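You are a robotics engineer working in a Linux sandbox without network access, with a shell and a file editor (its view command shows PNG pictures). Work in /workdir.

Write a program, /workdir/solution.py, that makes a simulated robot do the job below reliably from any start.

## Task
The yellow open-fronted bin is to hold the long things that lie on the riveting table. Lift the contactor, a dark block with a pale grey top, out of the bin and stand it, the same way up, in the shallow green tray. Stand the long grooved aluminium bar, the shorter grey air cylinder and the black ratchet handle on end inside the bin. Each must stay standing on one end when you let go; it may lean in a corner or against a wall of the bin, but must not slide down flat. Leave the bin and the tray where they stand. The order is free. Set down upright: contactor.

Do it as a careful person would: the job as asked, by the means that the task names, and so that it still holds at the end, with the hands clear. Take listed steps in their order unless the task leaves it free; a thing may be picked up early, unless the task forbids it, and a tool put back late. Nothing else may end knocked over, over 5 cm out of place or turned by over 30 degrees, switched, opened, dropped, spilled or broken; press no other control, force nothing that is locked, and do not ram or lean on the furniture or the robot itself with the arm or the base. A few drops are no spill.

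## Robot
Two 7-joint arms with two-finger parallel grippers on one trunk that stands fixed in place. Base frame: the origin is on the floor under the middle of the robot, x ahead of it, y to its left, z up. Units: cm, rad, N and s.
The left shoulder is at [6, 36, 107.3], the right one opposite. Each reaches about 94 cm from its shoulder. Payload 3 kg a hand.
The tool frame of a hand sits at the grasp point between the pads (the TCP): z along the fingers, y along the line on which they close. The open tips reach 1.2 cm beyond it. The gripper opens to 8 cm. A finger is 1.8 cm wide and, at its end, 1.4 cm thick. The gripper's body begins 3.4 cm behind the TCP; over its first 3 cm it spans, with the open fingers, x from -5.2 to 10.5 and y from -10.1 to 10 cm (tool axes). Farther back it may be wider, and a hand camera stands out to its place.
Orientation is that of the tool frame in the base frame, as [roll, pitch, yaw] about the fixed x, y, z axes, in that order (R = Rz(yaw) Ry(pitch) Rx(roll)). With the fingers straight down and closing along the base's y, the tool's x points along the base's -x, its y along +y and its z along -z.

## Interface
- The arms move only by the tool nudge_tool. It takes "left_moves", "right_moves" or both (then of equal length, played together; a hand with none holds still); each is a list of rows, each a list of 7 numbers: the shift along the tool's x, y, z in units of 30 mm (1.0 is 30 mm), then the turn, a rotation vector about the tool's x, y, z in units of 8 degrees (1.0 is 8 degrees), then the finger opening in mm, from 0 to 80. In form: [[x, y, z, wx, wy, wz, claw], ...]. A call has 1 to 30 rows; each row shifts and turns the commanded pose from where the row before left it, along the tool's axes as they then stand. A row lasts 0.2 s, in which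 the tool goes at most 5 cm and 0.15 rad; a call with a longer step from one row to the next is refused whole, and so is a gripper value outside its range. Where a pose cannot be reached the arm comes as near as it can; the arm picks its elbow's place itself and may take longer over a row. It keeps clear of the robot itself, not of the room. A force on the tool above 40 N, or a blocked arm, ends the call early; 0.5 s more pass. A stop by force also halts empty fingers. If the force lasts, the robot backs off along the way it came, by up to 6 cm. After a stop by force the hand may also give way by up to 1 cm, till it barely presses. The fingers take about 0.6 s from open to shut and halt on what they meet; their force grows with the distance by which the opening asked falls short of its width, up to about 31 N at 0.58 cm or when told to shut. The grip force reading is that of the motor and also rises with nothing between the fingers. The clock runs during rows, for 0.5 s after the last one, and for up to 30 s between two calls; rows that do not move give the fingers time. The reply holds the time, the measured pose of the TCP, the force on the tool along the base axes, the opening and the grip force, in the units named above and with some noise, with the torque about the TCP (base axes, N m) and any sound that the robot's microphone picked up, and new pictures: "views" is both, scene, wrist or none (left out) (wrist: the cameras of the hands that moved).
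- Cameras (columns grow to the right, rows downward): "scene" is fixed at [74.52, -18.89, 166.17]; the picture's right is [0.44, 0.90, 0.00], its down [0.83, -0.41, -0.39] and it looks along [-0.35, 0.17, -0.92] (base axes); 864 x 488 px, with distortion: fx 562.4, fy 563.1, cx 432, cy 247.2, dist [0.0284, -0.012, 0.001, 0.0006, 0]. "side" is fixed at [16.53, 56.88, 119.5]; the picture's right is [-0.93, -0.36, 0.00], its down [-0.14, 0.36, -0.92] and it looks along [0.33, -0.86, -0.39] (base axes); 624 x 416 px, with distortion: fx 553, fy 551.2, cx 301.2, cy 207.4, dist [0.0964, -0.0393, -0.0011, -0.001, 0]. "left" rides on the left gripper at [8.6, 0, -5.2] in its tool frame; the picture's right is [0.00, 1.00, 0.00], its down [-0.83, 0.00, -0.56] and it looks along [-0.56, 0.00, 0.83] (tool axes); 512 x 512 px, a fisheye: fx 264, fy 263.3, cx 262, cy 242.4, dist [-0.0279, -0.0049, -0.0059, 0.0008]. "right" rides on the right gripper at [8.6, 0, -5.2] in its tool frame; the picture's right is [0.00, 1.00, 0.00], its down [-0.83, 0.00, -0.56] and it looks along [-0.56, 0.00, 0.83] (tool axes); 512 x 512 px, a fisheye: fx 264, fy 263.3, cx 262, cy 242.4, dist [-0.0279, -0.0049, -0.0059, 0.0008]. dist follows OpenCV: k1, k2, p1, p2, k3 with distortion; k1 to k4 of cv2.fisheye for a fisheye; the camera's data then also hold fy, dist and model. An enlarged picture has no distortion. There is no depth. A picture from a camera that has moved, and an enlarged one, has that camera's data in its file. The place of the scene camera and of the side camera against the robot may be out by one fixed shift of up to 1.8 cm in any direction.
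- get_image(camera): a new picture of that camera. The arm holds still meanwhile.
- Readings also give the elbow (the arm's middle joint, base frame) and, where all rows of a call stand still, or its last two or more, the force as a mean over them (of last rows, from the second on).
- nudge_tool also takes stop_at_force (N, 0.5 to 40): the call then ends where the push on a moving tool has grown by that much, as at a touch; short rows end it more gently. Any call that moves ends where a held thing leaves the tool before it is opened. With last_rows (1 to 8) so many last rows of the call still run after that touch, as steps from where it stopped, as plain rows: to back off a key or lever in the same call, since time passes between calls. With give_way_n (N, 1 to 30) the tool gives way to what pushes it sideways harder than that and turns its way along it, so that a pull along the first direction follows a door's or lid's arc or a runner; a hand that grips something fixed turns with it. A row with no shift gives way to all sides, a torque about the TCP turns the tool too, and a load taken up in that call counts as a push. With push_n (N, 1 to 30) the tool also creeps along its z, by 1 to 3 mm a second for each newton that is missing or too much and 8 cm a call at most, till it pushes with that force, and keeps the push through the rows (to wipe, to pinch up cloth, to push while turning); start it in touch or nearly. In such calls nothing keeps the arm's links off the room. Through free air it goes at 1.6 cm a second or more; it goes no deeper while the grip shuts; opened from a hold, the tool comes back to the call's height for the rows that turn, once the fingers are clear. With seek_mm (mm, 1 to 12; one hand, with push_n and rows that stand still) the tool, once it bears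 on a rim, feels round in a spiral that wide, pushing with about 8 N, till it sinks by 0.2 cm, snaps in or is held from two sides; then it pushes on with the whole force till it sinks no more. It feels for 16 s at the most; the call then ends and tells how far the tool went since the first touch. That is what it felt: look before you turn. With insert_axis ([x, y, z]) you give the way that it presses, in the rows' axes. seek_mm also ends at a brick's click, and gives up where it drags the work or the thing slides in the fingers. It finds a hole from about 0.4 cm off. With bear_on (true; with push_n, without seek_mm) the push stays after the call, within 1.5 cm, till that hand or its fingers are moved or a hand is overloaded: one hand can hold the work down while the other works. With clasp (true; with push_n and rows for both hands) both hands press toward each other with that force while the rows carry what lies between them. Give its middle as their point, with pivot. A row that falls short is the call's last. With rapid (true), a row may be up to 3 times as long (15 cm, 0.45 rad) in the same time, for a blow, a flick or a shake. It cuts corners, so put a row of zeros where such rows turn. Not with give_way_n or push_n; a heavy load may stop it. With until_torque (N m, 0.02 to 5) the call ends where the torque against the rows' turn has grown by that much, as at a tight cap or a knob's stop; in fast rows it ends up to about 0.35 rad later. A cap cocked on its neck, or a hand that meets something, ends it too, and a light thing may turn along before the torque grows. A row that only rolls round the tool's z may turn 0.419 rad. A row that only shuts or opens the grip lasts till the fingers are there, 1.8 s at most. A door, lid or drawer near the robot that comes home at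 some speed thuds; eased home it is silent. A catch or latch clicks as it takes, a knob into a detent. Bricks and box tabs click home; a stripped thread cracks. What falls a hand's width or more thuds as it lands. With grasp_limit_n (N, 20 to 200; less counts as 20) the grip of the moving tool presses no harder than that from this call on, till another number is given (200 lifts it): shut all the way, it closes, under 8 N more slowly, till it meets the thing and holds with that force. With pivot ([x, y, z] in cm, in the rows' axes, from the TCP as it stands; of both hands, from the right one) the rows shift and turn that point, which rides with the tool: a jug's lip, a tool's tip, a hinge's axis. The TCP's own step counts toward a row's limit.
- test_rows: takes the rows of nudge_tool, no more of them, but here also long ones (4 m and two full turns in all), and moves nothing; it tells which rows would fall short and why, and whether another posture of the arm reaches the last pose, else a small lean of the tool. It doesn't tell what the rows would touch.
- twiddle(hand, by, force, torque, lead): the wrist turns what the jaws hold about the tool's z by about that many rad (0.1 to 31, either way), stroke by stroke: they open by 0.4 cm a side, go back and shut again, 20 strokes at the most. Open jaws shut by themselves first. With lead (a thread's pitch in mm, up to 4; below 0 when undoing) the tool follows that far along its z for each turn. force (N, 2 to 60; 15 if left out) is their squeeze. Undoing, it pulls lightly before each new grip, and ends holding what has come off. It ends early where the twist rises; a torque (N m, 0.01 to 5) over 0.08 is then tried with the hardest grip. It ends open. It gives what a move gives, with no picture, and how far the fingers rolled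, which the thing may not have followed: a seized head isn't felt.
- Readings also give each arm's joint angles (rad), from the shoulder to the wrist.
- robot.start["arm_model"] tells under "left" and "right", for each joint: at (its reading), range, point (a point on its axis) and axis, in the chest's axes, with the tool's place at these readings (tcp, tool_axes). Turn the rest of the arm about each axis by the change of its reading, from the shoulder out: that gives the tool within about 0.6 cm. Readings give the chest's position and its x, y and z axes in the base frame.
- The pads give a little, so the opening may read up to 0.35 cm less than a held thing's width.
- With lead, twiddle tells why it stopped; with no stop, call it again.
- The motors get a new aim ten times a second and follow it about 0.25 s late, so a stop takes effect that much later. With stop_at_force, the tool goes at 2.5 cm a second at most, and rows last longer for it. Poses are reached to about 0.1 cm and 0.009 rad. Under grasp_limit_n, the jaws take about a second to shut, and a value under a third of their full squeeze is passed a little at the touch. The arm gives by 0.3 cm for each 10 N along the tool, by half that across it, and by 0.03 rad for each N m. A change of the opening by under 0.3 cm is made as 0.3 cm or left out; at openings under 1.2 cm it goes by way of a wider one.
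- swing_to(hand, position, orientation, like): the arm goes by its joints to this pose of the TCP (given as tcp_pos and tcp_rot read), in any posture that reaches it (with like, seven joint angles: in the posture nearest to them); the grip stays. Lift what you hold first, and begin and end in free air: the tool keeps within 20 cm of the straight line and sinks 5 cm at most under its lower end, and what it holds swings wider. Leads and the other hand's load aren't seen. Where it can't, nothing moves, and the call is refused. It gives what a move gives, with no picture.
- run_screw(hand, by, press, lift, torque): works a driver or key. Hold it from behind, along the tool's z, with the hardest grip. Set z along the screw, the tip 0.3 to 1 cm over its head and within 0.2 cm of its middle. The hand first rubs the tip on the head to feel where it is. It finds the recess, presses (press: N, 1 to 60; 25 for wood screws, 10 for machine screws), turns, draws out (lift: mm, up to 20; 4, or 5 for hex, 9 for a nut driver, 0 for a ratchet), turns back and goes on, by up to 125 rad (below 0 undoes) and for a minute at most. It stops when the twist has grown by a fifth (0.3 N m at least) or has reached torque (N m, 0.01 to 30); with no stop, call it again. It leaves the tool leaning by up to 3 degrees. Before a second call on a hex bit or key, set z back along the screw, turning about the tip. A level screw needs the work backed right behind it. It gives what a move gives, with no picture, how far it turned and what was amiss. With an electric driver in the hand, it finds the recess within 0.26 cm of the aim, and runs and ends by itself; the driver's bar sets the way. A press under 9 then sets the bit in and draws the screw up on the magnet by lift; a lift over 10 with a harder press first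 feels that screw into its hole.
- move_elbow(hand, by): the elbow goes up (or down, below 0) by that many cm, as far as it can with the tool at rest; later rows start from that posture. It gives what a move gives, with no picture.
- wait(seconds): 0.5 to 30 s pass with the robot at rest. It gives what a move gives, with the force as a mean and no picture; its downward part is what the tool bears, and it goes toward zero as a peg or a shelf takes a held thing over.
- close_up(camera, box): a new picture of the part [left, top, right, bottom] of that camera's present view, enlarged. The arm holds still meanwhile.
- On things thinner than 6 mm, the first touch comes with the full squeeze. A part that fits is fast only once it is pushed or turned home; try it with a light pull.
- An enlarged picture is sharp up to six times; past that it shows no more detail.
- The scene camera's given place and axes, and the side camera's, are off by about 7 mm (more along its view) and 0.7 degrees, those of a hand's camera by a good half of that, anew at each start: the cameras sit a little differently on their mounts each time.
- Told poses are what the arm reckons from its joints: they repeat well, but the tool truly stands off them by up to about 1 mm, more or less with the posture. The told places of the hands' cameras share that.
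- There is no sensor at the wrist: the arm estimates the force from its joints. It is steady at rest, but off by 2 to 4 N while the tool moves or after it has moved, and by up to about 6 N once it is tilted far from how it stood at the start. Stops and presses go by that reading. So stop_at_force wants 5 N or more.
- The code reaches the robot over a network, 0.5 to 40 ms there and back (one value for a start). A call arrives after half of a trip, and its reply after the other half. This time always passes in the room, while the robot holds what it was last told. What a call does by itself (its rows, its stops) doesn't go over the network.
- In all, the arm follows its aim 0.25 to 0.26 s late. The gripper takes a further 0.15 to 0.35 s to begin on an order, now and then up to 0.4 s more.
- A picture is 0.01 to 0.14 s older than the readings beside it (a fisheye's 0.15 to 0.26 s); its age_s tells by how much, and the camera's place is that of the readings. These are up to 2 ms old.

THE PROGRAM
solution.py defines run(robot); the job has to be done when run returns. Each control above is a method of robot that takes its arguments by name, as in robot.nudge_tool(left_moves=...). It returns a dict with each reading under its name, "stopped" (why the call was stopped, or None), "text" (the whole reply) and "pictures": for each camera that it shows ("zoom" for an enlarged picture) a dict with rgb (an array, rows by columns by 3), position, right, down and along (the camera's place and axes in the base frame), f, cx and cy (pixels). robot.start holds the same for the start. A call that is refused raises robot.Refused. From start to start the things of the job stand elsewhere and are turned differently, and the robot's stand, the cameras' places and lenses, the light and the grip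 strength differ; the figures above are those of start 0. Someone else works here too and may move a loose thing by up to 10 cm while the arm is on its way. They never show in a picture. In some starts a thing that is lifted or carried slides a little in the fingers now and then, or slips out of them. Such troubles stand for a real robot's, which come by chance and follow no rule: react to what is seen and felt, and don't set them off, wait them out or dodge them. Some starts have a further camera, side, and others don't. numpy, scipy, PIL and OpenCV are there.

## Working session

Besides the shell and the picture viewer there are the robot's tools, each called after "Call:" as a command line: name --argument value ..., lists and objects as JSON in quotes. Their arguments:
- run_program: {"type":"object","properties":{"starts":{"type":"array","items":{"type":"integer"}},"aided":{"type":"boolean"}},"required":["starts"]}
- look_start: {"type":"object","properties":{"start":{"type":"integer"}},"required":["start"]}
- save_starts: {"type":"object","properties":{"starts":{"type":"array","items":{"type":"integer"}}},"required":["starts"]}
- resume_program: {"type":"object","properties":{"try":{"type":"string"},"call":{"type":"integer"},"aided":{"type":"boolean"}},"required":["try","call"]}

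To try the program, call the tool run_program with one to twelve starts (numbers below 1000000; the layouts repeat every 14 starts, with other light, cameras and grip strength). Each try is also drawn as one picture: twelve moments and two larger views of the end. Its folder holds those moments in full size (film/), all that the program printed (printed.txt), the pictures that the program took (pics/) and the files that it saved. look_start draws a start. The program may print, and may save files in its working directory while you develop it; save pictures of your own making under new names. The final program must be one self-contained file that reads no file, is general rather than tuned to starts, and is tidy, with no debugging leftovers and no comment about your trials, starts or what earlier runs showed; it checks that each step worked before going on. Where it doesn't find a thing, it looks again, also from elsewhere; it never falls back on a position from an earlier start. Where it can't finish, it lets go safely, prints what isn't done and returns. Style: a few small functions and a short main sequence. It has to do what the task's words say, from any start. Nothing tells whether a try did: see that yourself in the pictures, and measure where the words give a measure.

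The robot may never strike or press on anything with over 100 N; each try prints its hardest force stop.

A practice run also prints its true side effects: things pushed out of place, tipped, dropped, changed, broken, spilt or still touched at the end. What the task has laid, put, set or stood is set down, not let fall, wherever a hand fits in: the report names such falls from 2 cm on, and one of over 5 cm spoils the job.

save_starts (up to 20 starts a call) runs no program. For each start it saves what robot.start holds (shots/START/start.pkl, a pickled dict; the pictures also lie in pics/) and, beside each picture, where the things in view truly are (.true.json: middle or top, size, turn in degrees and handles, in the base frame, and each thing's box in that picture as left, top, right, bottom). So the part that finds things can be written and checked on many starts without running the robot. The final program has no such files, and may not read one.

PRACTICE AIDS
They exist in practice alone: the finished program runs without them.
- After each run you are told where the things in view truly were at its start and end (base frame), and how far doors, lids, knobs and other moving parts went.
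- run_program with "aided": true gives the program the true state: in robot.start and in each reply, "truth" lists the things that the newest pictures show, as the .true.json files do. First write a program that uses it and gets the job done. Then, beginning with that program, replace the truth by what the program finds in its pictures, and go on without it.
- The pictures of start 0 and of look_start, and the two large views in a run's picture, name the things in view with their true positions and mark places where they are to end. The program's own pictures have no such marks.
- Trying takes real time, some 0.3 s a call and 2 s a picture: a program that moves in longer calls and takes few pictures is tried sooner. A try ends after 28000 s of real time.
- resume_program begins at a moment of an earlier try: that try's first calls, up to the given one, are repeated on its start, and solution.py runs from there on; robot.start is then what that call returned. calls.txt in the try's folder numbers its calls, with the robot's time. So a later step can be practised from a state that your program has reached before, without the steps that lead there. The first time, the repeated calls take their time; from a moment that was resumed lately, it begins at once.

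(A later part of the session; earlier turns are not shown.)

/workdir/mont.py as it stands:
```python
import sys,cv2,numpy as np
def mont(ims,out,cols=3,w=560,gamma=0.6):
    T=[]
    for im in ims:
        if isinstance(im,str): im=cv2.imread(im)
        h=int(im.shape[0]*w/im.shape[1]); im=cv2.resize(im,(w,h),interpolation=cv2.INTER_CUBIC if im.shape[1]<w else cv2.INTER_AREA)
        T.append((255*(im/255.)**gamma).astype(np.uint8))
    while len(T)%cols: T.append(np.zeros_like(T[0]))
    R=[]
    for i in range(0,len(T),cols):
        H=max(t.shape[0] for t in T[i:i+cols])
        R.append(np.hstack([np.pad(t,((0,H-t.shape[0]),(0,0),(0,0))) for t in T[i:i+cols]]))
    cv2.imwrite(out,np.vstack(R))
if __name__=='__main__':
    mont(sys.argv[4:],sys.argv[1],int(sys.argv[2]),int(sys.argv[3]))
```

View /workdir/ends.png

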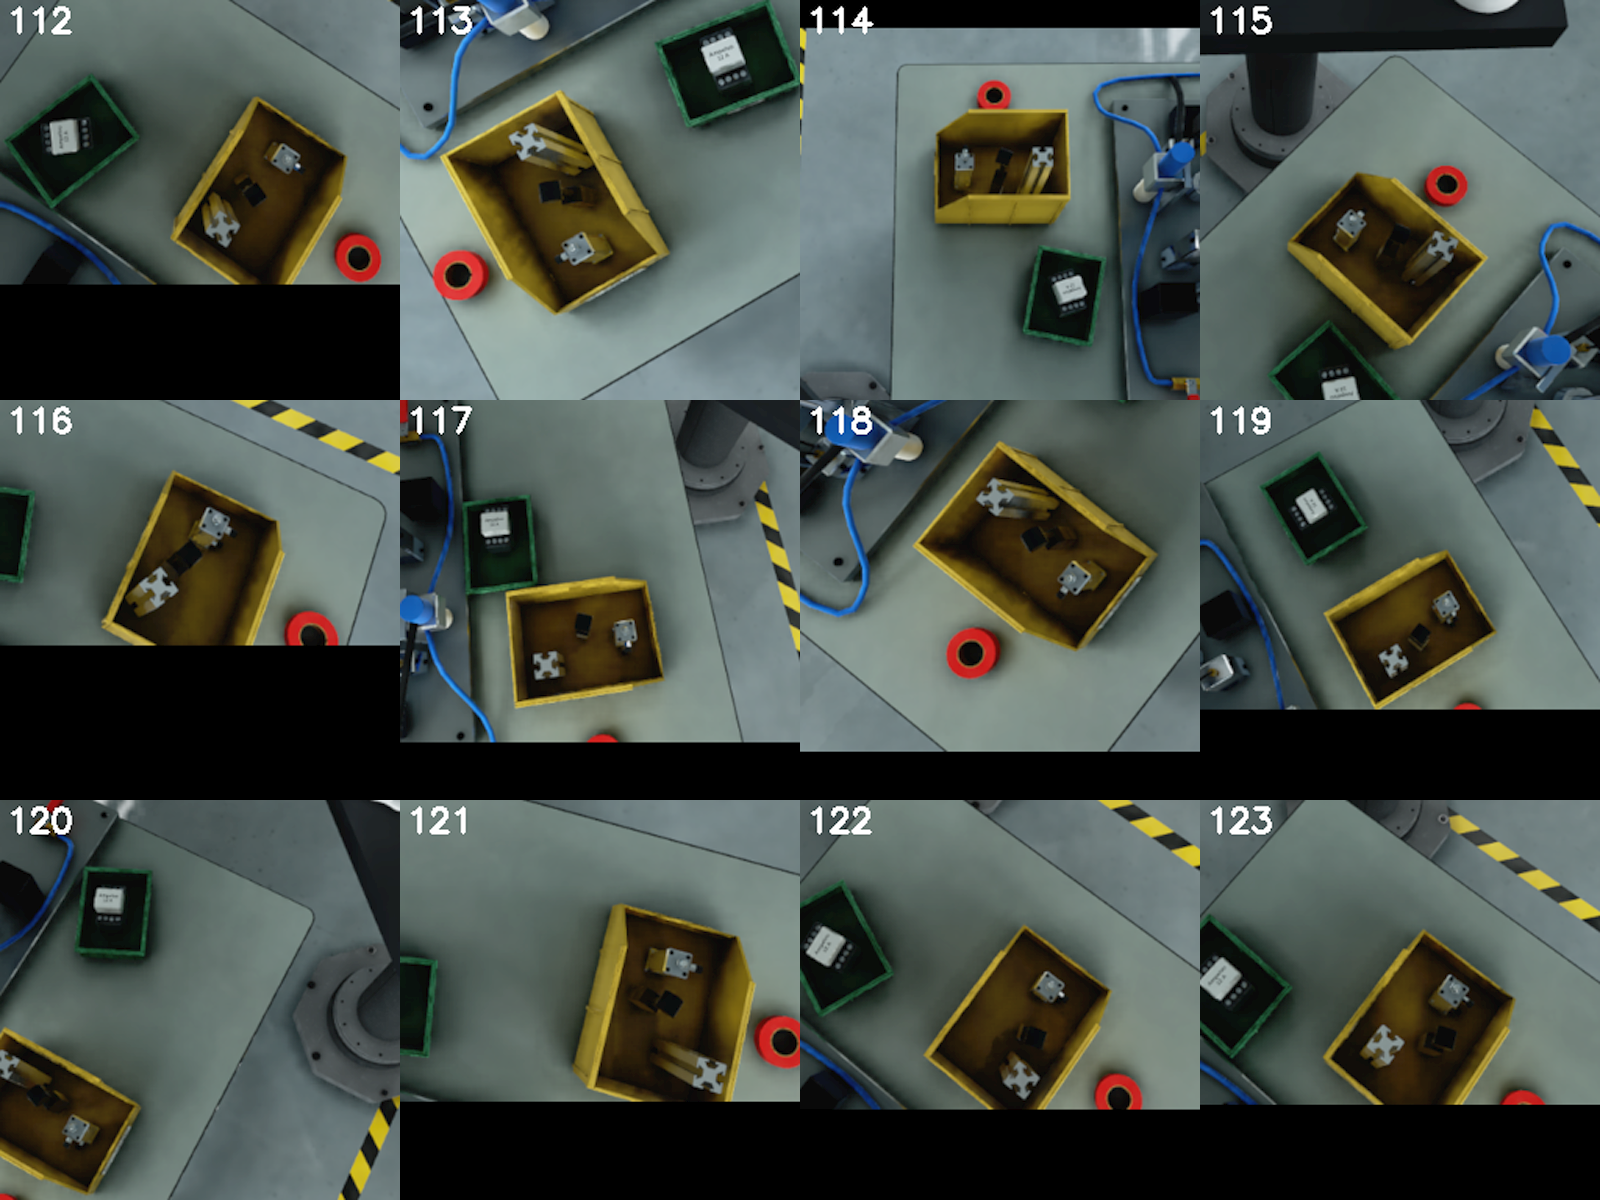

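Call:
run_program --starts '[124,125,126,127,128,129,130,131,132,133,134,135]' --aided false

```text
start 124: the program ran to its end; ended at 424 s after 194 calls; force stops 0; side effects: none; picture: runs/026_start124/film.png
truly, at the start (base frame, cm): contactor middle [72.5, 11.8, 79.0], turned -135.0 degrees; done tray top [54.9, -23.0, 75.3], turned 26.0 degrees; air cylinder middle [34.5, -6.1, 76.3], turned 143.0 degrees; bin top [74.0, 10.3, 75.4], turned -135.0 degrees; profile offcut middle [56.7, 16.7, 76.5], turned -130.0 degrees; ratchet handle middle [44.4, 2.2, 76.1], turned 157.0 degrees; finished parts tray middle [54.9, -23.0, 76.8], turned 26.0 degrees; spin riveter air valve middle [60.6, -42.7, 81.1], turned to 0.0 degrees (shut 0.0, open 90.0); stacking bin middle [74.0, 10.3, 81.2], turned -135.0 degrees; insulating tape middle [86.0, 22.4, 75.9], turned -135.0 degrees
truly, at the end (base frame, cm): contactor middle [55.3, -23.1, 78.9], turned 146.0 degrees; done tray top [54.9, -23.0, 75.3], turned 26.0 degrees; air cylinder middle [69.9, 14.4, 81.4], turned -136.0 degrees; bin top [74.0, 10.3, 75.4], turned -135.0 degrees; profile offcut middle [80.0, 8.7, 84.3], turned 51.0 degrees; ratchet handle middle [75.2, 11.6, 83.2], turned 51.0 degrees; spin riveter air valve middle [60.6, -42.7, 81.1], turned to 0.0 degrees (shut 0.0, open 90.0)
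truly, parts that move: spin riveter air valve turns from 0 (shut) to 90 (open) degrees: 0 at the start, 0 to 0 on the way, 0 at the end; spin riveter loading slide slides from 0 (shut) to 140 (open) mm: 0 at the start, 0 to 0 on the way, 0 at the end; spin riveter peening head slides from 0 (shut) to 60 (open) mm: 0 at the start, 0 to 0 on the way, 0 at the end
Starting the step again: the ratchet has to be taken another way
Starting the step again: the cylinder slipped out

start 125: the program ran to its end; ended at 333 s after 161 calls; force stops 0; side effects: none; picture: runs/026_start125/film.png
truly, at the start (base frame, cm): contactor middle [71.8, 14.0, 79.0], turned -90.0 degrees; done tray top [80.6, -7.1, 75.3], turned 93.0 degrees; air cylinder middle [51.8, -3.9, 76.3], turned -51.0 degrees; bin top [73.8, 14.0, 75.4], turned -90.0 degrees; profile offcut middle [51.9, 18.9, 76.5], turned -73.0 degrees; ratchet handle middle [59.0, -20.9, 76.1], turned -46.0 degrees; stacking bin middle [73.8, 14.0, 81.2], turned -90.0 degrees; insulating tape middle [73.8, 31.0, 75.9], turned -90.0 degrees; finished parts tray middle [80.6, -7.1, 76.8], turned 93.0 degrees
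truly, at the end (base frame, cm): contactor middle [80.4, -7.0, 78.9], turned 3.0 degrees; done tray top [80.6, -7.1, 75.3], turned 93.0 degrees; air cylinder middle [68.0, 13.9, 81.4], turned -90.0 degrees; bin top [73.8, 14.0, 75.4], turned -90.0 degrees; profile offcut middle [79.0, 10.8, 84.3], turned 84.0 degrees; ratchet handle middle [73.9, 12.2, 83.2], turned -97.0 degrees
truly, parts that move: spin riveter air valve turns from 0 (shut) to 90 (open) degrees: 0 at the start, 0 to 0 on the way, 0 at the end; spin riveter loading slide slides from 0 (shut) to 140 (open) mm: 0 at the start, 0 to 0 on the way, 0 at the end; spin riveter peening head slides from 0 (shut) to 60 (open) mm: 0 at the start, 0 to 0 on the way, 0 at the end
Starting the step again: the contactor could not be set down in its place
Starting the step again: the cylinder has to be taken another way

start 126: the program ran to its end; ended at 300 s after 139 calls; force stops 0; side effects: none; picture: runs/026_start126/film.png
truly, at the start (base frame, cm): contactor middle [68.4, 0.5, 79.0], turned -135.0 degrees; done tray top [57.3, -26.3, 75.3], turned -63.0 degrees; air cylinder middle [37.8, -17.1, 76.3], turned 151.0 degrees; profile offcut middle [56.0, 10.1, 76.5], turned -135.0 degrees; ratchet handle middle [41.1, -10.7, 76.1], turned -49.0 degrees; finished parts tray middle [57.3, -26.3, 76.8], turned -63.0 degrees; spin riveter air valve middle [64.1, -46.2, 81.1], turned to 0.0 degrees (shut 0.0, open 90.0); insulating tape middle [81.8, 11.1, 75.9], turned -135.0 degrees; stacking bin middle [69.8, -0.9, 81.2], turned -135.0 degrees
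truly, at the end (base frame, cm): contactor middle [57.1, -26.8, 78.9], turned -92.0 degrees; done tray top [57.3, -26.3, 75.3], turned -63.0 degrees; air cylinder middle [65.5, 2.8, 81.4], turned -135.0 degrees; bin top [69.8, -0.9, 75.4], turned -135.0 degrees; profile offcut middle [71.2, -7.5, 84.3], turned -136.0 degrees; ratchet handle middle [68.6, -2.8, 83.2], turned -136.0 degrees; spin riveter air valve middle [64.1, -46.2, 81.1], turned to 0.0 degrees (shut 0.0, open 90.0)
truly, parts that move: spin riveter air valve turns from 0 (shut) to 90 (open) degrees: 0 at the start, 0 to 0 on the way, 0 at the end; spin riveter loading slide slides from 0 (shut) to 140 (open) mm: 0 at the start, 0 to 0 on the way, 0 at the end; spin riveter peening head slides from 0 (shut) to 60 (open) mm: 0 at the start, 0 to 0 on the way, 0 at the end

start 127: the program ran to its end; ended at 260 s after 130 calls; force stops 0; side effects: none; picture: runs/026_start127/film.png
truly, at the start (base frame, cm): contactor middle [75.0, 14.2, 79.0], turned -135.0 degrees; done tray top [62.1, -10.6, 75.3], turned -143.0 degrees; air cylinder middle [38.1, -6.3, 76.3], turned -115.0 degrees; profile offcut middle [60.6, 22.3, 76.5], turned -125.0 degrees; ratchet handle middle [50.5, 2.1, 76.1], turned -47.0 degrees; finished parts tray middle [62.1, -10.6, 76.8], turned -143.0 degrees; spin riveter air valve middle [64.1, -39.1, 81.1], turned to 0.0 degrees (shut 0.0, open 90.0); stacking bin middle [76.4, 12.8, 81.2], turned -135.0 degrees
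truly, at the end (base frame, cm): contactor middle [61.6, -10.8, 78.9], turned -144.0 degrees; done tray top [62.1, -10.6, 75.3], turned -143.0 degrees; air cylinder middle [72.2, 16.7, 81.4], turned -134.0 degrees; bin top [76.4, 12.8, 75.4], turned -135.0 degrees; profile offcut middle [78.0, 6.5, 84.3], turned -137.0 degrees; ratchet handle middle [75.3, 11.2, 83.2], turned -138.0 degrees; spin riveter air valve middle [64.1, -39.1, 81.1], turned to 0.0 degrees (shut 0.0, open 90.0)
truly, parts that move: spin riveter air valve turns from 0 (shut) to 90 (open) degrees: 0 at the start, 0 to 0 on the way, 0 at the end

start 128: the program ran to its end; ended at 369 s after 153 calls; force stops 0; side effects: none; picture: runs/026_start128/film.png
truly, at the start (base frame, cm): contactor middle [66.3, 10.1, 79.0], turned -135.0 degrees; done tray top [60.5, -15.1, 75.3], turned 34.0 degrees; air cylinder middle [41.8, -18.9, 76.3], turned 117.0 degrees; bin top [67.7, 8.6, 75.4], turned -135.0 degrees; profile offcut middle [53.9, 19.6, 76.5], turned -135.0 degrees; ratchet handle middle [36.6, -0.5, 76.1], turned 32.0 degrees; stacking bin middle [67.7, 8.6, 81.2], turned -135.0 degrees; finished parts tray middle [60.5, -15.1, 76.8], turned 34.0 degrees; insulating tape middle [79.8, 20.7, 75.9], turned -135.0 degrees; spin riveter air valve middle [60.6, -42.7, 81.1], turned to 0.0 degrees (shut 0.0, open 90.0); spin riveter peening head middle [86.3, -49.5, 98.9], slid to 0.0 (shut 0.0, open 6.0); spin riveter loading slide middle [85.1, -50.6, 79.7], slid to 0.0 (shut 0.0, open 14.0)
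truly, at the end (base frame, cm): contactor middle [60.8, -14.9, 78.9], turned 124.0 degrees; done tray top [60.5, -15.1, 75.3], turned 34.0 degrees; air cylinder middle [63.5, 13.0, 81.4], turned -134.0 degrees; bin top [67.7, 8.6, 75.4], turned -135.0 degrees; profile offcut middle [69.3, 2.6, 84.3], turned -141.0 degrees; ratchet handle middle [66.8, 7.0, 83.2], turned -141.0 degrees; spin riveter air valve middle [60.6, -42.7, 81.1], turned to 0.0 degrees (shut 0.0, open 90.0)
truly, parts that move: spin riveter air valve turns from 0 (shut) to 90 (open) degrees: 0 at the start, 0 to 0 on the way, 0 at the end; spin riveter peening head slides from 0 (shut) to 60 (open) mm: 0 at the start, 0 to 0 on the way, 0 at the end; spin riveter loading slide slides from 0 (shut) to 140 (open) mm: 0 at the start, 0 to 0 on the way, 0 at the end
Starting the step again: the contactor has to be taken another way
Starting the step again: the cylinder slipped out
Starting the step again: the cylinder slipped out

start 129: the program ran to its end; ended at 328 s after 144 calls; force stops 0; side effects: none; picture: runs/026_start129/film.png
truly, at the start (base frame, cm): contactor middle [56.1, 11.8, 79.0], turned -45.0 degrees; done tray top [76.4, 6.4, 75.3], turned -140.0 degrees; air cylinder middle [78.1, -17.8, 76.3], turned 44.0 degrees; bin top [57.5, 13.2, 75.4], turned -45.0 degrees; profile offcut middle [43.4, 4.4, 76.5], turned 146.0 degrees; ratchet handle middle [67.6, -11.8, 76.1], turned -127.0 degrees; stacking bin middle [57.5, 13.2, 81.2], turned -45.0 degrees; insulating tape middle [45.5, 25.2, 75.9], turned -45.0 degrees; finished parts tray middle [76.4, 6.4, 76.8], turned -140.0 degrees
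truly, at the end (base frame, cm): contactor middle [76.5, 6.3, 78.9], turned 10.0 degrees; done tray top [76.4, 6.4, 75.3], turned -140.0 degrees; air cylinder middle [53.5, 9.9, 81.4], turned -43.0 degrees; bin top [57.5, 13.2, 75.4], turned -45.0 degrees; profile offcut middle [59.4, 19.3, 84.3], turned 133.0 degrees; ratchet handle middle [56.6, 14.7, 83.2], turned 133.0 degrees; insulating tape middle [45.5, 25.2, 75.9], turned -45.0 degrees
truly, parts that move: spin riveter air valve turns from 0 (shut) to 90 (open) degrees: 0 at the start, 0 to 0 on the way, 0 at the end; spin riveter loading slide slides from 0 (shut) to 140 (open) mm: 0 at the start, 0 to 0 on the way, 0 at the end; spin riveter peening head slides from 0 (shut) to 60 (open) mm: 0 at the start, 0 to 0 on the way, 0 at the end
Starting the step again: the cylinder has to be taken another way

start 130: the program ran to its end; ended at 438 s after 187 calls; force stops 0; side effects: contactor tipped; picture: runs/026_start130/film.png
truly, at the start (base frame, cm): contactor middle [74.3, 13.5, 79.0], turned -135.0 degrees; done tray top [61.2, -13.9, 75.3], turned -115.0 degrees; air cylinder middle [40.8, -9.0, 76.3], turned 130.0 degrees; bin top [75.7, 12.1, 75.4], turned -135.0 degrees; profile offcut middle [59.5, 8.3, 76.5], turned 130.0 degrees; ratchet handle middle [47.4, 5.7, 76.1], turned 0.0 degrees; spin riveter air valve middle [64.1, -39.1, 81.1], turned to 0.0 degrees (shut 0.0, open 90.0); stacking bin middle [75.7, 12.1, 81.2], turned -135.0 degrees; finished parts tray middle [61.2, -13.9, 76.8], turned -115.0 degrees; spin riveter peening head middle [89.8, -45.9, 98.9], slid to 0.0 (shut 0.0, open 6.0); insulating tape middle [87.7, 24.1, 75.9], turned -135.0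 degrees
truly, at the end (base frame, cm): contactor middle [81.0, 1.4, 77.6], turned -139.0 degrees; done tray top [61.2, -13.9, 75.3], turned -115.0 degrees; air cylinder middle [74.4, 12.7, 81.4], turned 47.0 degrees; bin top [78.4, 8.8, 75.4], turned -133.0 degrees; profile offcut middle [77.0, 5.7, 84.3], turned -102.0 degrees; ratchet handle middle [81.9, 9.7, 83.2], turned -102.0 degrees; spin riveter air valve middle [64.1, -39.1, 81.1], turned to 0.0 degrees (shut 0.0, open 90.0)
truly, parts that move: spin riveter air valve turns from 0 (shut) to 90 (open) degrees: 0 at the start, 0 to 0 on the way, 0 at the end; spin riveter peening head slides from 0 (shut) to 60 (open) mm: 0 at the start, 0 to 0 on the way, 0 at the end
Starting the step again: the contactor slipped out
Starting the step again: the contactor slipped out
Starting the step again: the contactor is not where it was
Starting the step again: the ratchet slipped out
Starting the step again: the cylinder slipped out
Not done: the contactor is not seen standing in its place

start 131: the program ran to its end; ended at 295 s after 144 calls; force stops 0; side effects: none; picture: runs/026_start131/film.png
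truly, at the start (base frame, cm): contactor middle [70.8, 10.0, 79.0], turned -135.0 degrees; done tray top [68.6, -13.0, 75.3], turned -136.0 degrees; air cylinder middle [40.5, -19.1, 76.3], turned 145.0 degrees; profile offcut middle [53.4, 16.5, 76.5], turned -137.0 degrees; ratchet handle middle [49.6, -1.9, 76.1], turned -96.0 degrees; finished parts tray middle [68.6, -13.0, 76.8], turned -136.0 degrees; spin riveter air valve middle [60.6, -42.7, 81.1], turned to 0.0 degrees (shut 0.0, open 90.0); stacking bin middle [72.2, 8.6, 81.2], turned -135.0 degrees; spin riveter peening head middle [86.3, -49.5, 98.9], slid to 0.0 (shut 0.0, open 6.0); insulating tape middle [84.2, 20.6, 75.9], turned -135.0 degrees; spin riveter loading slide middle [85.1, -50.6, 79.7], slid to 0.0 (shut 0.0, open 14.0)
truly, at the end (base frame, cm): contactor middle [66.6, -14.8, 78.9], turned 134.0 degrees; done tray top [68.6, -13.0, 75.3], turned -136.0 degrees; air cylinder middle [67.9, 12.6, 81.4], turned -135.0 degrees; bin top [72.2, 8.6, 75.4], turned -135.0 degrees; profile offcut middle [73.7, 2.3, 84.3], turned -140.0 degrees; ratchet handle middle [70.9, 7.2, 83.2], turned -140.0 degrees; spin riveter air valve middle [60.6, -42.7, 81.1], turned to 0.0 degrees (shut 0.0, open 90.0)
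truly, parts that move: spin riveter air valve turns from 0 (shut) to 90 (open) degrees: 0 at the start, 0 to 0 on the way, 0 at the end; spin riveter peening head slides from 0 (shut) to 60 (open) mm: 0 at the start, 0 to 0 on the way, 0 at the end; spin riveter loading slide slides from 0 (shut) to 140 (open) mm: 0 at the start, 0 to 0 on the way, 0 at the end
Starting the step again: the bar has to be taken another way

start 132: the program ran to its end; ended at 223 s after 112 calls; force stops 0; side effects: none; picture: runs/026_start132/film.png
truly, at the start (base frame, cm): contactor middle [69.1, 8.3, 79.0], turned -135.0 degrees; done tray top [57.1, -20.8, 75.3], turned 40.0 degrees; air cylinder middle [32.5, -9.0, 76.3], turned -110.0 degrees; profile offcut middle [63.4, 24.9, 76.5], turned -154.0 degrees; ratchet handle middle [46.4, 1.4, 76.1], turned -163.0 degrees; finished parts tray middle [57.1, -20.8, 76.8], turned 40.0 degrees; spin riveter air valve middle [64.1, -39.1, 81.1], turned to 0.0 degrees (shut 0.0, open 90.0); insulating tape middle [82.5, 18.9, 75.9], turned -135.0 degrees; stacking bin middle [70.5, 6.9, 81.2], turned -135.0 degrees; spin riveter peening head middle [89.8, -45.9, 98.9], slid to 0.0 (shut 0.0, open 6.0)
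truly, at the end (base frame, cm): contactor middle [57.3, -21.0, 78.9], turned 129.0 degrees; done tray top [57.1, -20.8, 75.3], turned 40.0 degrees; air cylinder middle [66.6, 10.9, 81.4], turned -134.0 degrees; bin top [70.5, 6.9, 75.4], turned -135.0 degrees; profile offcut middle [76.8, 5.3, 84.3], turned -129.0 degrees; ratchet handle middle [69.5, 5.5, 83.2], turned 52.0 degrees; spin riveter air valve middle [64.1, -39.1, 81.1], turned to 0.0 degrees (shut 0.0, open 90.0)
truly, parts that move: spin riveter air valve turns from 0 (shut) to 90 (open) degrees: 0 at the start, 0 to 0 on the way, 0 at the end; spin riveter peening head slides from 0 (shut) to 60 (open) mm: 0 at the start, 0 to 0 on the way, 0 at the end; spin riveter loading slide slides from 0 (shut) to 140 (open) mm: 0 at the start, 0 to 0 on the way, 0 at the end

start 133: the program ran to its end; ended at 575 s after 243 calls; force stops 0; side effects: none; picture: runs/026_start133/film.png
truly, at the start (base frame, cm): contactor middle [67.1, 6.3, 79.0], turned -135.0 degrees; done tray top [53.7, -16.4, 75.3], turned 47.0 degrees; air cylinder middle [31.0, -8.3, 76.3], turned 115.0 degrees; bin top [68.5, 4.9, 75.4], turned -135.0 degrees; profile offcut middle [50.9, 13.4, 76.5], turned -122.0 degrees; ratchet handle middle [41.0, -0.5, 76.1], turned 111.0 degrees; finished parts tray middle [53.7, -16.4, 76.8], turned 47.0 degrees; spin riveter air valve middle [64.1, -39.1, 81.1], turned to 0.0 degrees (shut 0.0, open 90.0); stacking bin middle [68.5, 4.9, 81.2], turned -135.0 degrees; insulating tape middle [80.5, 16.9, 75.9], turned -135.0 degrees
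truly, at the end (base frame, cm): contactor middle [53.8, -16.0, 78.9], turned -134.0 degrees; done tray top [53.7, -16.4, 75.3], turned 47.0 degrees; air cylinder middle [64.1, 8.8, 81.4], turned -136.0 degrees; bin top [68.6, 4.8, 75.4], turned -135.0 degrees; profile offcut middle [70.2, -1.3, 84.3], turned -145.0 degrees; ratchet handle middle [63.7, 18.1, 76.3], turned 39.0 degrees; spin riveter air valve middle [64.1, -39.1, 81.1], turned to 0.0 degrees (shut 0.0, open 90.0)
truly, parts that move: spin riveter air valve turns from 0 (shut) to 90 (open) degrees: 0 at the start, 0 to 0 on the way, 0 at the end
Starting the step again: the bar slipped out
Starting the step again: the ratchet slipped out
Starting the step again: the ratchet slipped out
Starting the step again: the ratchet is not where it was
Starting the step again: the ratchet is not where it was
Not done: the ratchet is not seen standing in its place

start 134: the program ran to its end; ended at 271 s after 129 calls; force stops 0; side effects: none; picture: runs/026_start134/film.png
truly, at the start (base frame, cm): contactor middle [79.6, 11.7, 79.0], turned -135.0 degrees; done tray top [63.3, -20.7, 75.3], turned 70.0 degrees; air cylinder middle [40.8, -16.6, 76.3], turned -17.0 degrees; profile offcut middle [67.2, 21.3, 76.5], turned -135.0 degrees; ratchet handle middle [64.5, 2.7, 76.1], turned -117.0 degrees; finished parts tray middle [63.3, -20.7, 76.8], turned 70.0 degrees; spin riveter air valve middle [67.6, -42.7, 81.1], turned to 0.0 degrees (shut 0.0, open 90.0); stacking bin middle [81.0, 10.3, 81.2], turned -135.0 degrees; spin riveter peening head middle [93.3, -49.5, 98.9], slid to 0.0 (shut 0.0, open 6.0); insulating tape middle [93.1, 22.3, 75.9], turned -135.0 degrees
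truly, at the end (base frame, cm): contactor middle [63.5, -20.5, 78.9], turned 129.0 degrees; done tray top [63.3, -20.7, 75.3], turned 69.0 degrees; air cylinder middle [76.5, 14.2, 81.4], turned -136.0 degrees; bin top [81.0, 10.3, 75.4], turned -135.0 degrees; profile offcut middle [82.4, 4.5, 84.3], turned -144.0 degrees; ratchet handle middle [79.8, 9.4, 83.2], turned -144.0 degrees; spin riveter air valve middle [67.6, -42.7, 81.1], turned to 0.0 degrees (shut 0.0, open 90.0)
truly, parts that move: spin riveter air valve turns from 0 (shut) to 90 (open) degrees: 0 at the start, 0 to 0 on the way, 0 at the end; spin riveter peening head slides from 0 (shut) to 60 (open) mm: 0 at the start, 0 to 0 on the way, 0 at the end; spin riveter loading slide slides from 0 (shut) to 140 (open) mm: 0 at the start, 0 to 0 on the way, 0 at the end
Starting the step again: the contactor slipped out

start 135: the program ran to its end; ended at 287 s after 142 calls; force stops 0; side effects: none; picture: runs/026_start135/film.png
truly, at the start (base frame, cm): contactor middle [77.5, 9.6, 79.0], turned -135.0 degrees; done tray top [61.0, -23.2, 75.3], turned 55.0 degrees; air cylinder middle [43.6, -20.2, 76.3], turned 22.0 degrees; profile offcut middle [67.3, 21.4, 76.5], turned -140.0 degrees; ratchet handle middle [57.6, -1.2, 76.1], turned -105.0 degrees; spin riveter air valve middle [67.6, -42.7, 81.1], turned to 0.0 degrees (shut 0.0, open 90.0); finished parts tray middle [61.0, -23.2, 76.8], turned 55.0 degrees; spin riveter peening head middle [93.3, -49.5, 98.9], slid to 0.0 (shut 0.0, open 6.0); stacking bin middle [78.9, 8.2, 81.2], turned -135.0 degrees; spin riveter loading slide middle [92.2, -50.6, 79.7], slid to 0.0 (shut 0.0, open 14.0); insulating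 tape middle [90.9, 20.2, 75.9], turned -135.0 degrees
truly, at the end (base frame, cm): contactor middle [60.9, -23.1, 78.9], turned -154.0 degrees; done tray top [61.0, -23.2, 75.3], turned 55.0 degrees; air cylinder middle [74.9, 11.9, 81.4], turned -135.0 degrees; bin top [78.9, 8.2, 75.4], turned -135.0 degrees; profile offcut middle [85.2, 6.6, 84.3], turned 48.0 degrees; ratchet handle middle [77.7, 6.6, 83.2], turned 49.0 degrees; spin riveter air valve middle [67.6, -42.7, 81.1], turned to 0.0 degrees (shut 0.0, open 90.0)
truly, parts that move: spin riveter air valve turns from 0 (shut) to 90 (open) degrees: 0 at the start, 0 to 0 on the way, 0 at the end; spin riveter peening head slides from 0 (shut) to 60 (open) mm: 0 at the start, 0 to 0 on the way, 0 at the end; spin riveter loading slide slides from 0 (shut) to 140 (open) mm: 0 at the start, 0 to 0 on the way, 0 at the end
Starting the step again: the contactor slipped out
Starting the step again: the contactor is not where it was
```

View /workdir/runs/026_start130/film.png

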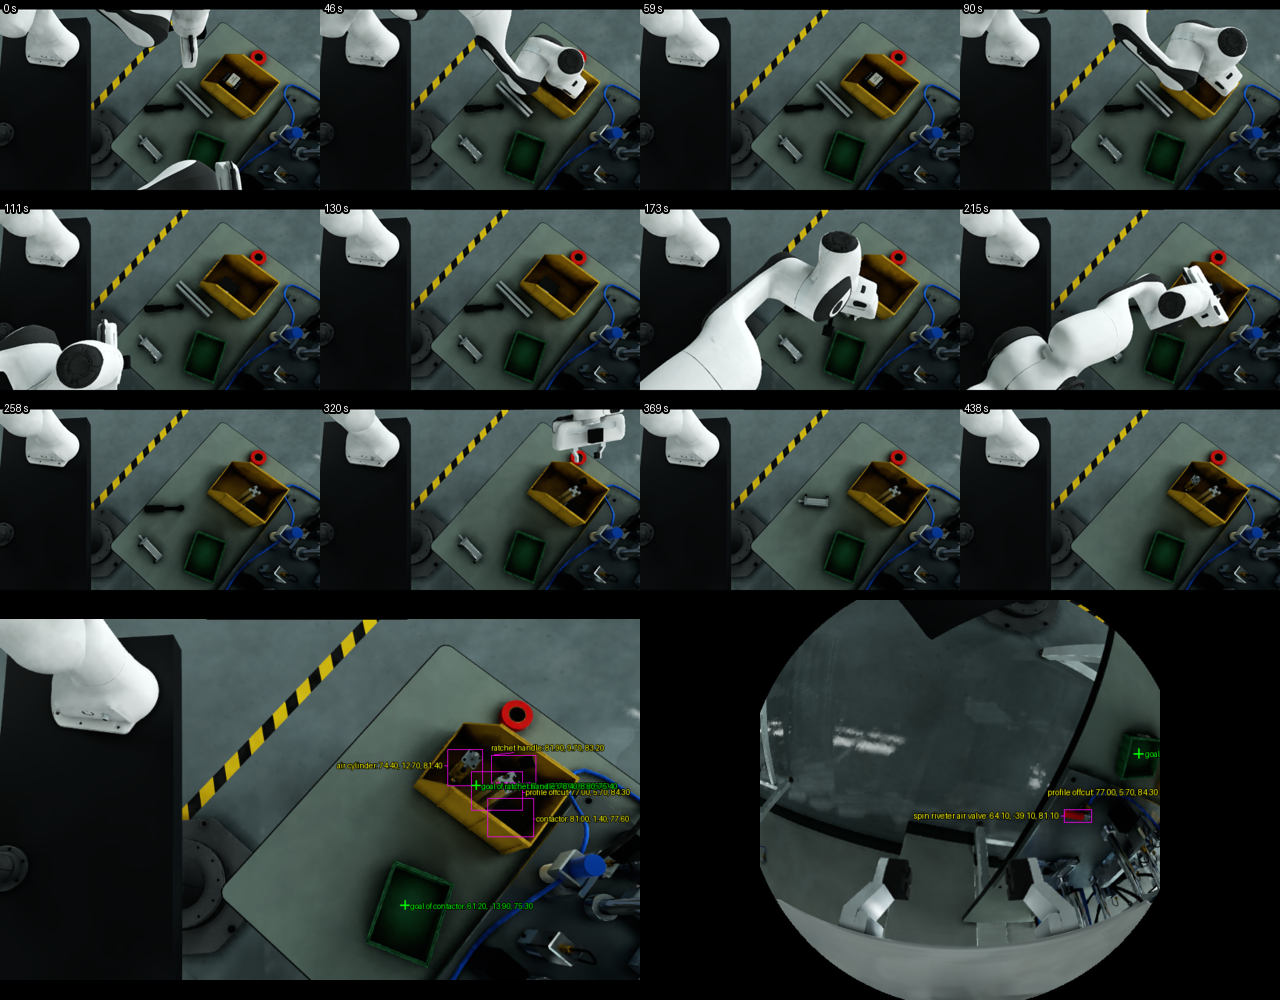

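View /workdir/runs/026_start133/film.png

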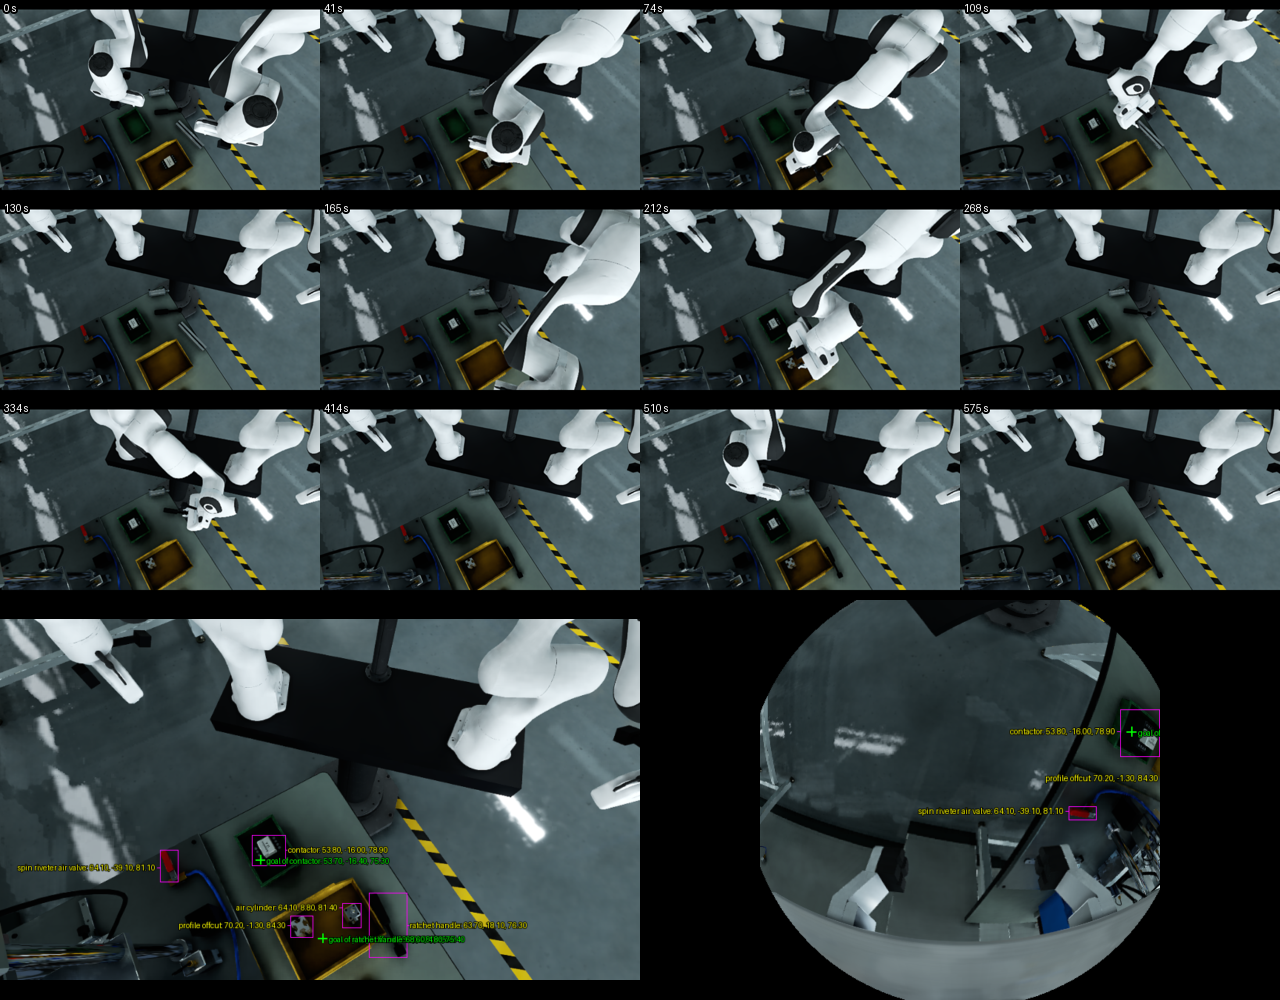

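```bash
cd /workdir && for s in 130 133 135; do echo == $s; ls runs/026_start$s; ls runs/026_start$s/pics | grep png | sed 's/.png//' | tr '\n' ' '; echo; done; sed -n 1,75p runs/026_start130/calls.txt | cut -c1-60 | tr '\n' ';'
```

```text
== 130
calls.txt
film
film.png
pics
printed.txt
solution.py
000_left 000_right 000_scene 000_side 003_scene 008_left 011_left 013_left 017_left 026_scene 031_left 034_left 036_left 040_left 049_scene 052_left 056_right 061_left 064_scene 066_left 070_right 074_left 076_left 078_left 084_right 089_right 091_right 094_right 097_right 102_right 105_right 110_right 113_right 120_left 122_left 125_left 128_left 135_scene 139_left 141_left 143_left 147_left 150_left 154_left 157_left 161_left 164_left 173_left 176_left 178_left 181_left 189_scene 193_left 196_left 198_left 201_left 205_left 208_left 212_left 215_left 219_scene 
== 133
calls.txt
film
film.png
pics
printed.txt
solution.py
000_left 000_right 000_scene 000_side 003_scene 006_left 010_right 014_left 016_left 019_left 024_left 027_left 029_left 033_left 037_left 041_left 046_left 050_left 054_left 057_left 059_left 063_left 072_scene 075_left 078_right 082_left 086_right 091_left 094_left 097_left 099_left 103_left 106_left 110_left 114_left 118_left 126_right 128_right 131_right 134_right 143_scene 145_left 148_right 152_left 155_right 160_left 167_right 169_right 171_right 175_right 183_scene 185_left 188_right 192_left 195_right 199_left 203_left 205_left 210_scene 212_left 215_right 221_left 223_left 228_scene 230_left 233_right 236_left 241_right 246_left 251_right 254_right 256_right 258_right 262_right 265_right 268_right 272_right 276_right 281_scene 
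== 135
calls.txt
film
film.png
pics
printed.txt
solution.py
000_left 000_right 000_scene 000_side 003_scene 008_left 011_left 013_left 017_left 021_left 030_scene 035_right 038_right 040_right 047_scene 052_right 055_right 057_right 061_right 064_right 068_right 073_right 076_right 085_left 087_left 090_left 093_left 097_left 100_left 105_left 108_left 114_left 116_left 118_left 122_left 125_left 129_left 133_left 136_left 142_left 145_left 147_left 150_left 154_left 157_left 162_left 165_left 169_scene 
1 2.6 s swing_to;2 4.5 s swing_to;3 4.5 s get_image;4 30.3 s swing_to;5 32.4 s swing_to;6 33.9 s nudge_tool;7 34.0 s get_image;8 39.0 s nudge_tool;9 39.0 s get_image;10 42.8 s nudge_tool;11 42.8 s get_image;12 45.9 s nudge_tool;13 47.4 s nudge_tool;14 47.4 s get_image;15 51.3 s nudge_tool;16 52.0 s nudge_tool;17 53.7 s nudge_tool;18 55.2 s nudge_tool;19 57.3 s swing_to;20 59.4 s swing_to;21 59.4 s get_image;22 67.9 s swing_to;23 70.1 s swing_to;24 72.4 s nudge_tool;25 72.4 s get_image;26 77.4 s nudge_tool;27 77.4 s get_image;28 81.4 s nudge_tool;29 81.4 s get_image;30 84.5 s nudge_tool;31 86.5 s nudge_tool;32 86.6 s get_image;33 90.4 s nudge_tool;34 91.1 s nudge_tool;35 92.8 s nudge_tool;36 94.4 s nudge_tool;37 96.6 s swing_to;38 98.8 s swing_to;39 98.8 s get_image;40 105.0 s swing_to;41 105.0 s get_image;42 109.5 s swing_to;43 111.2 s swing_to;44 111.2 s get_image;45 119.8 s swing_to;46 123.3 s swing_to;47 124.8 s nudge_tool;48 124.8 s get_image;49 130.1 s swing_to;50 130.1 s get_image;51 133.8 s swing_to;52 133.8 s get_image;53 137.9 s swing_to;54 139.6 s swing_to;55 139.6 s get_image;56 143.6 s swing_to;57 147.2 s swing_to;58 147.2 s get_image;59 150.3 s swing_to;60 150.3 s get_image;61 153.8 s swing_to;62 153.8 s get_image;63 158.2 s swing_to;64 160.0 s swing_to;65 161.9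 s swing_to;66 163.6 s swing_to;67 163.6 s get_image;68 172.9 s swing_to;69 174.6 s swing_to;70 176.1 s nudge_tool;71 176.1 s get_image;72 180.9 s nudge_tool;73 180.9 s get_image;74 184.8 s nudge_tool;75 184.8 s get_image;
```

```bash
cd /workdir && cat dev.py truth.py | head -70; cat runs/026_start133/pics/210_scene.json | head -c 700; echo; cat runs/026_start133/pics/212_left.json | head -c 700; P=runs/026_start133/pics; python3 mont.py m.png 3 520 $P/183_scene.png $P/192_left.png $P/199_left.png $P/203_left.png $P/205_left.png $P/221_left.png
```

```text
import pickle,glob,json,time,os,sys
for _f in sorted(glob.glob(os.environ.get('SRC','/workdir/src')+'/[a-y]_*.py')): exec(compile(open(_f).read(),_f,'exec'))
from mont import mont
NAMES={'stacking bin':'bin','finished parts tray':'tray','contactor':'contactor','profile offcut':'bar','air cylinder':'cylinder','ratchet handle':'ratchet','insulating tape':'tape'}
def tpose(rd,h):
    T=shift(*rd[h+'_tcp_pos']); T[:3,:3]=Rotation.from_euler('xyz',rd[h+'_tcp_rot']).as_matrix(); return T
def tworld(truth):
    W={}
    for t in truth:
        n=NAMES.get(t['name'])
        if not n: continue
        T=shift(*t['centre'])@turn('z',t['yaw'])
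        if n in ('bar','cylinder','ratchet'):
            if t['tilt']>3: continue
            T=T@turn('y',90)@shift(z=-LENGTH[n]/2)
        else: T=T@shift(z=-t['size'][2]/2)
        W[n]=T
    return W
import json,glob
def truth(s):
    T={}
    for f in glob.glob(f'/workdir/shots/{s}/pics/*.true.json'):
        for t in json.load(open(f))['things']: T[t['name']]=t
    return T
{"position": [71.89, 4.01, 167.54], "right": [-0.2463, 0.9692, 0.0], "down": [0.8924, 0.2268, -0.39], "along": [-0.378, -0.0961, -0.9208], "f": 466.8, "cx": 432.0, "cy": 247.2, "fy": 467.3, "dist": [0.0284, -0.012, 0.001, 0.0006, 0], "model": "radial", "age_s": 0.026}
{"position": [31.3, 9.92, 107.19], "right": [-0.0039, 1.0, 0.0015], "down": [0.8245, 0.0024, 0.5658], "along": [0.5658, 0.0034, -0.8245], "f": 264.0, "cx": 262.0, "cy": 242.4, "fy": 263.3, "dist": [-0.0279, -0.0049, -0.0059, 0.0008], "model": "fisheye", "age_s": 0.235}
```

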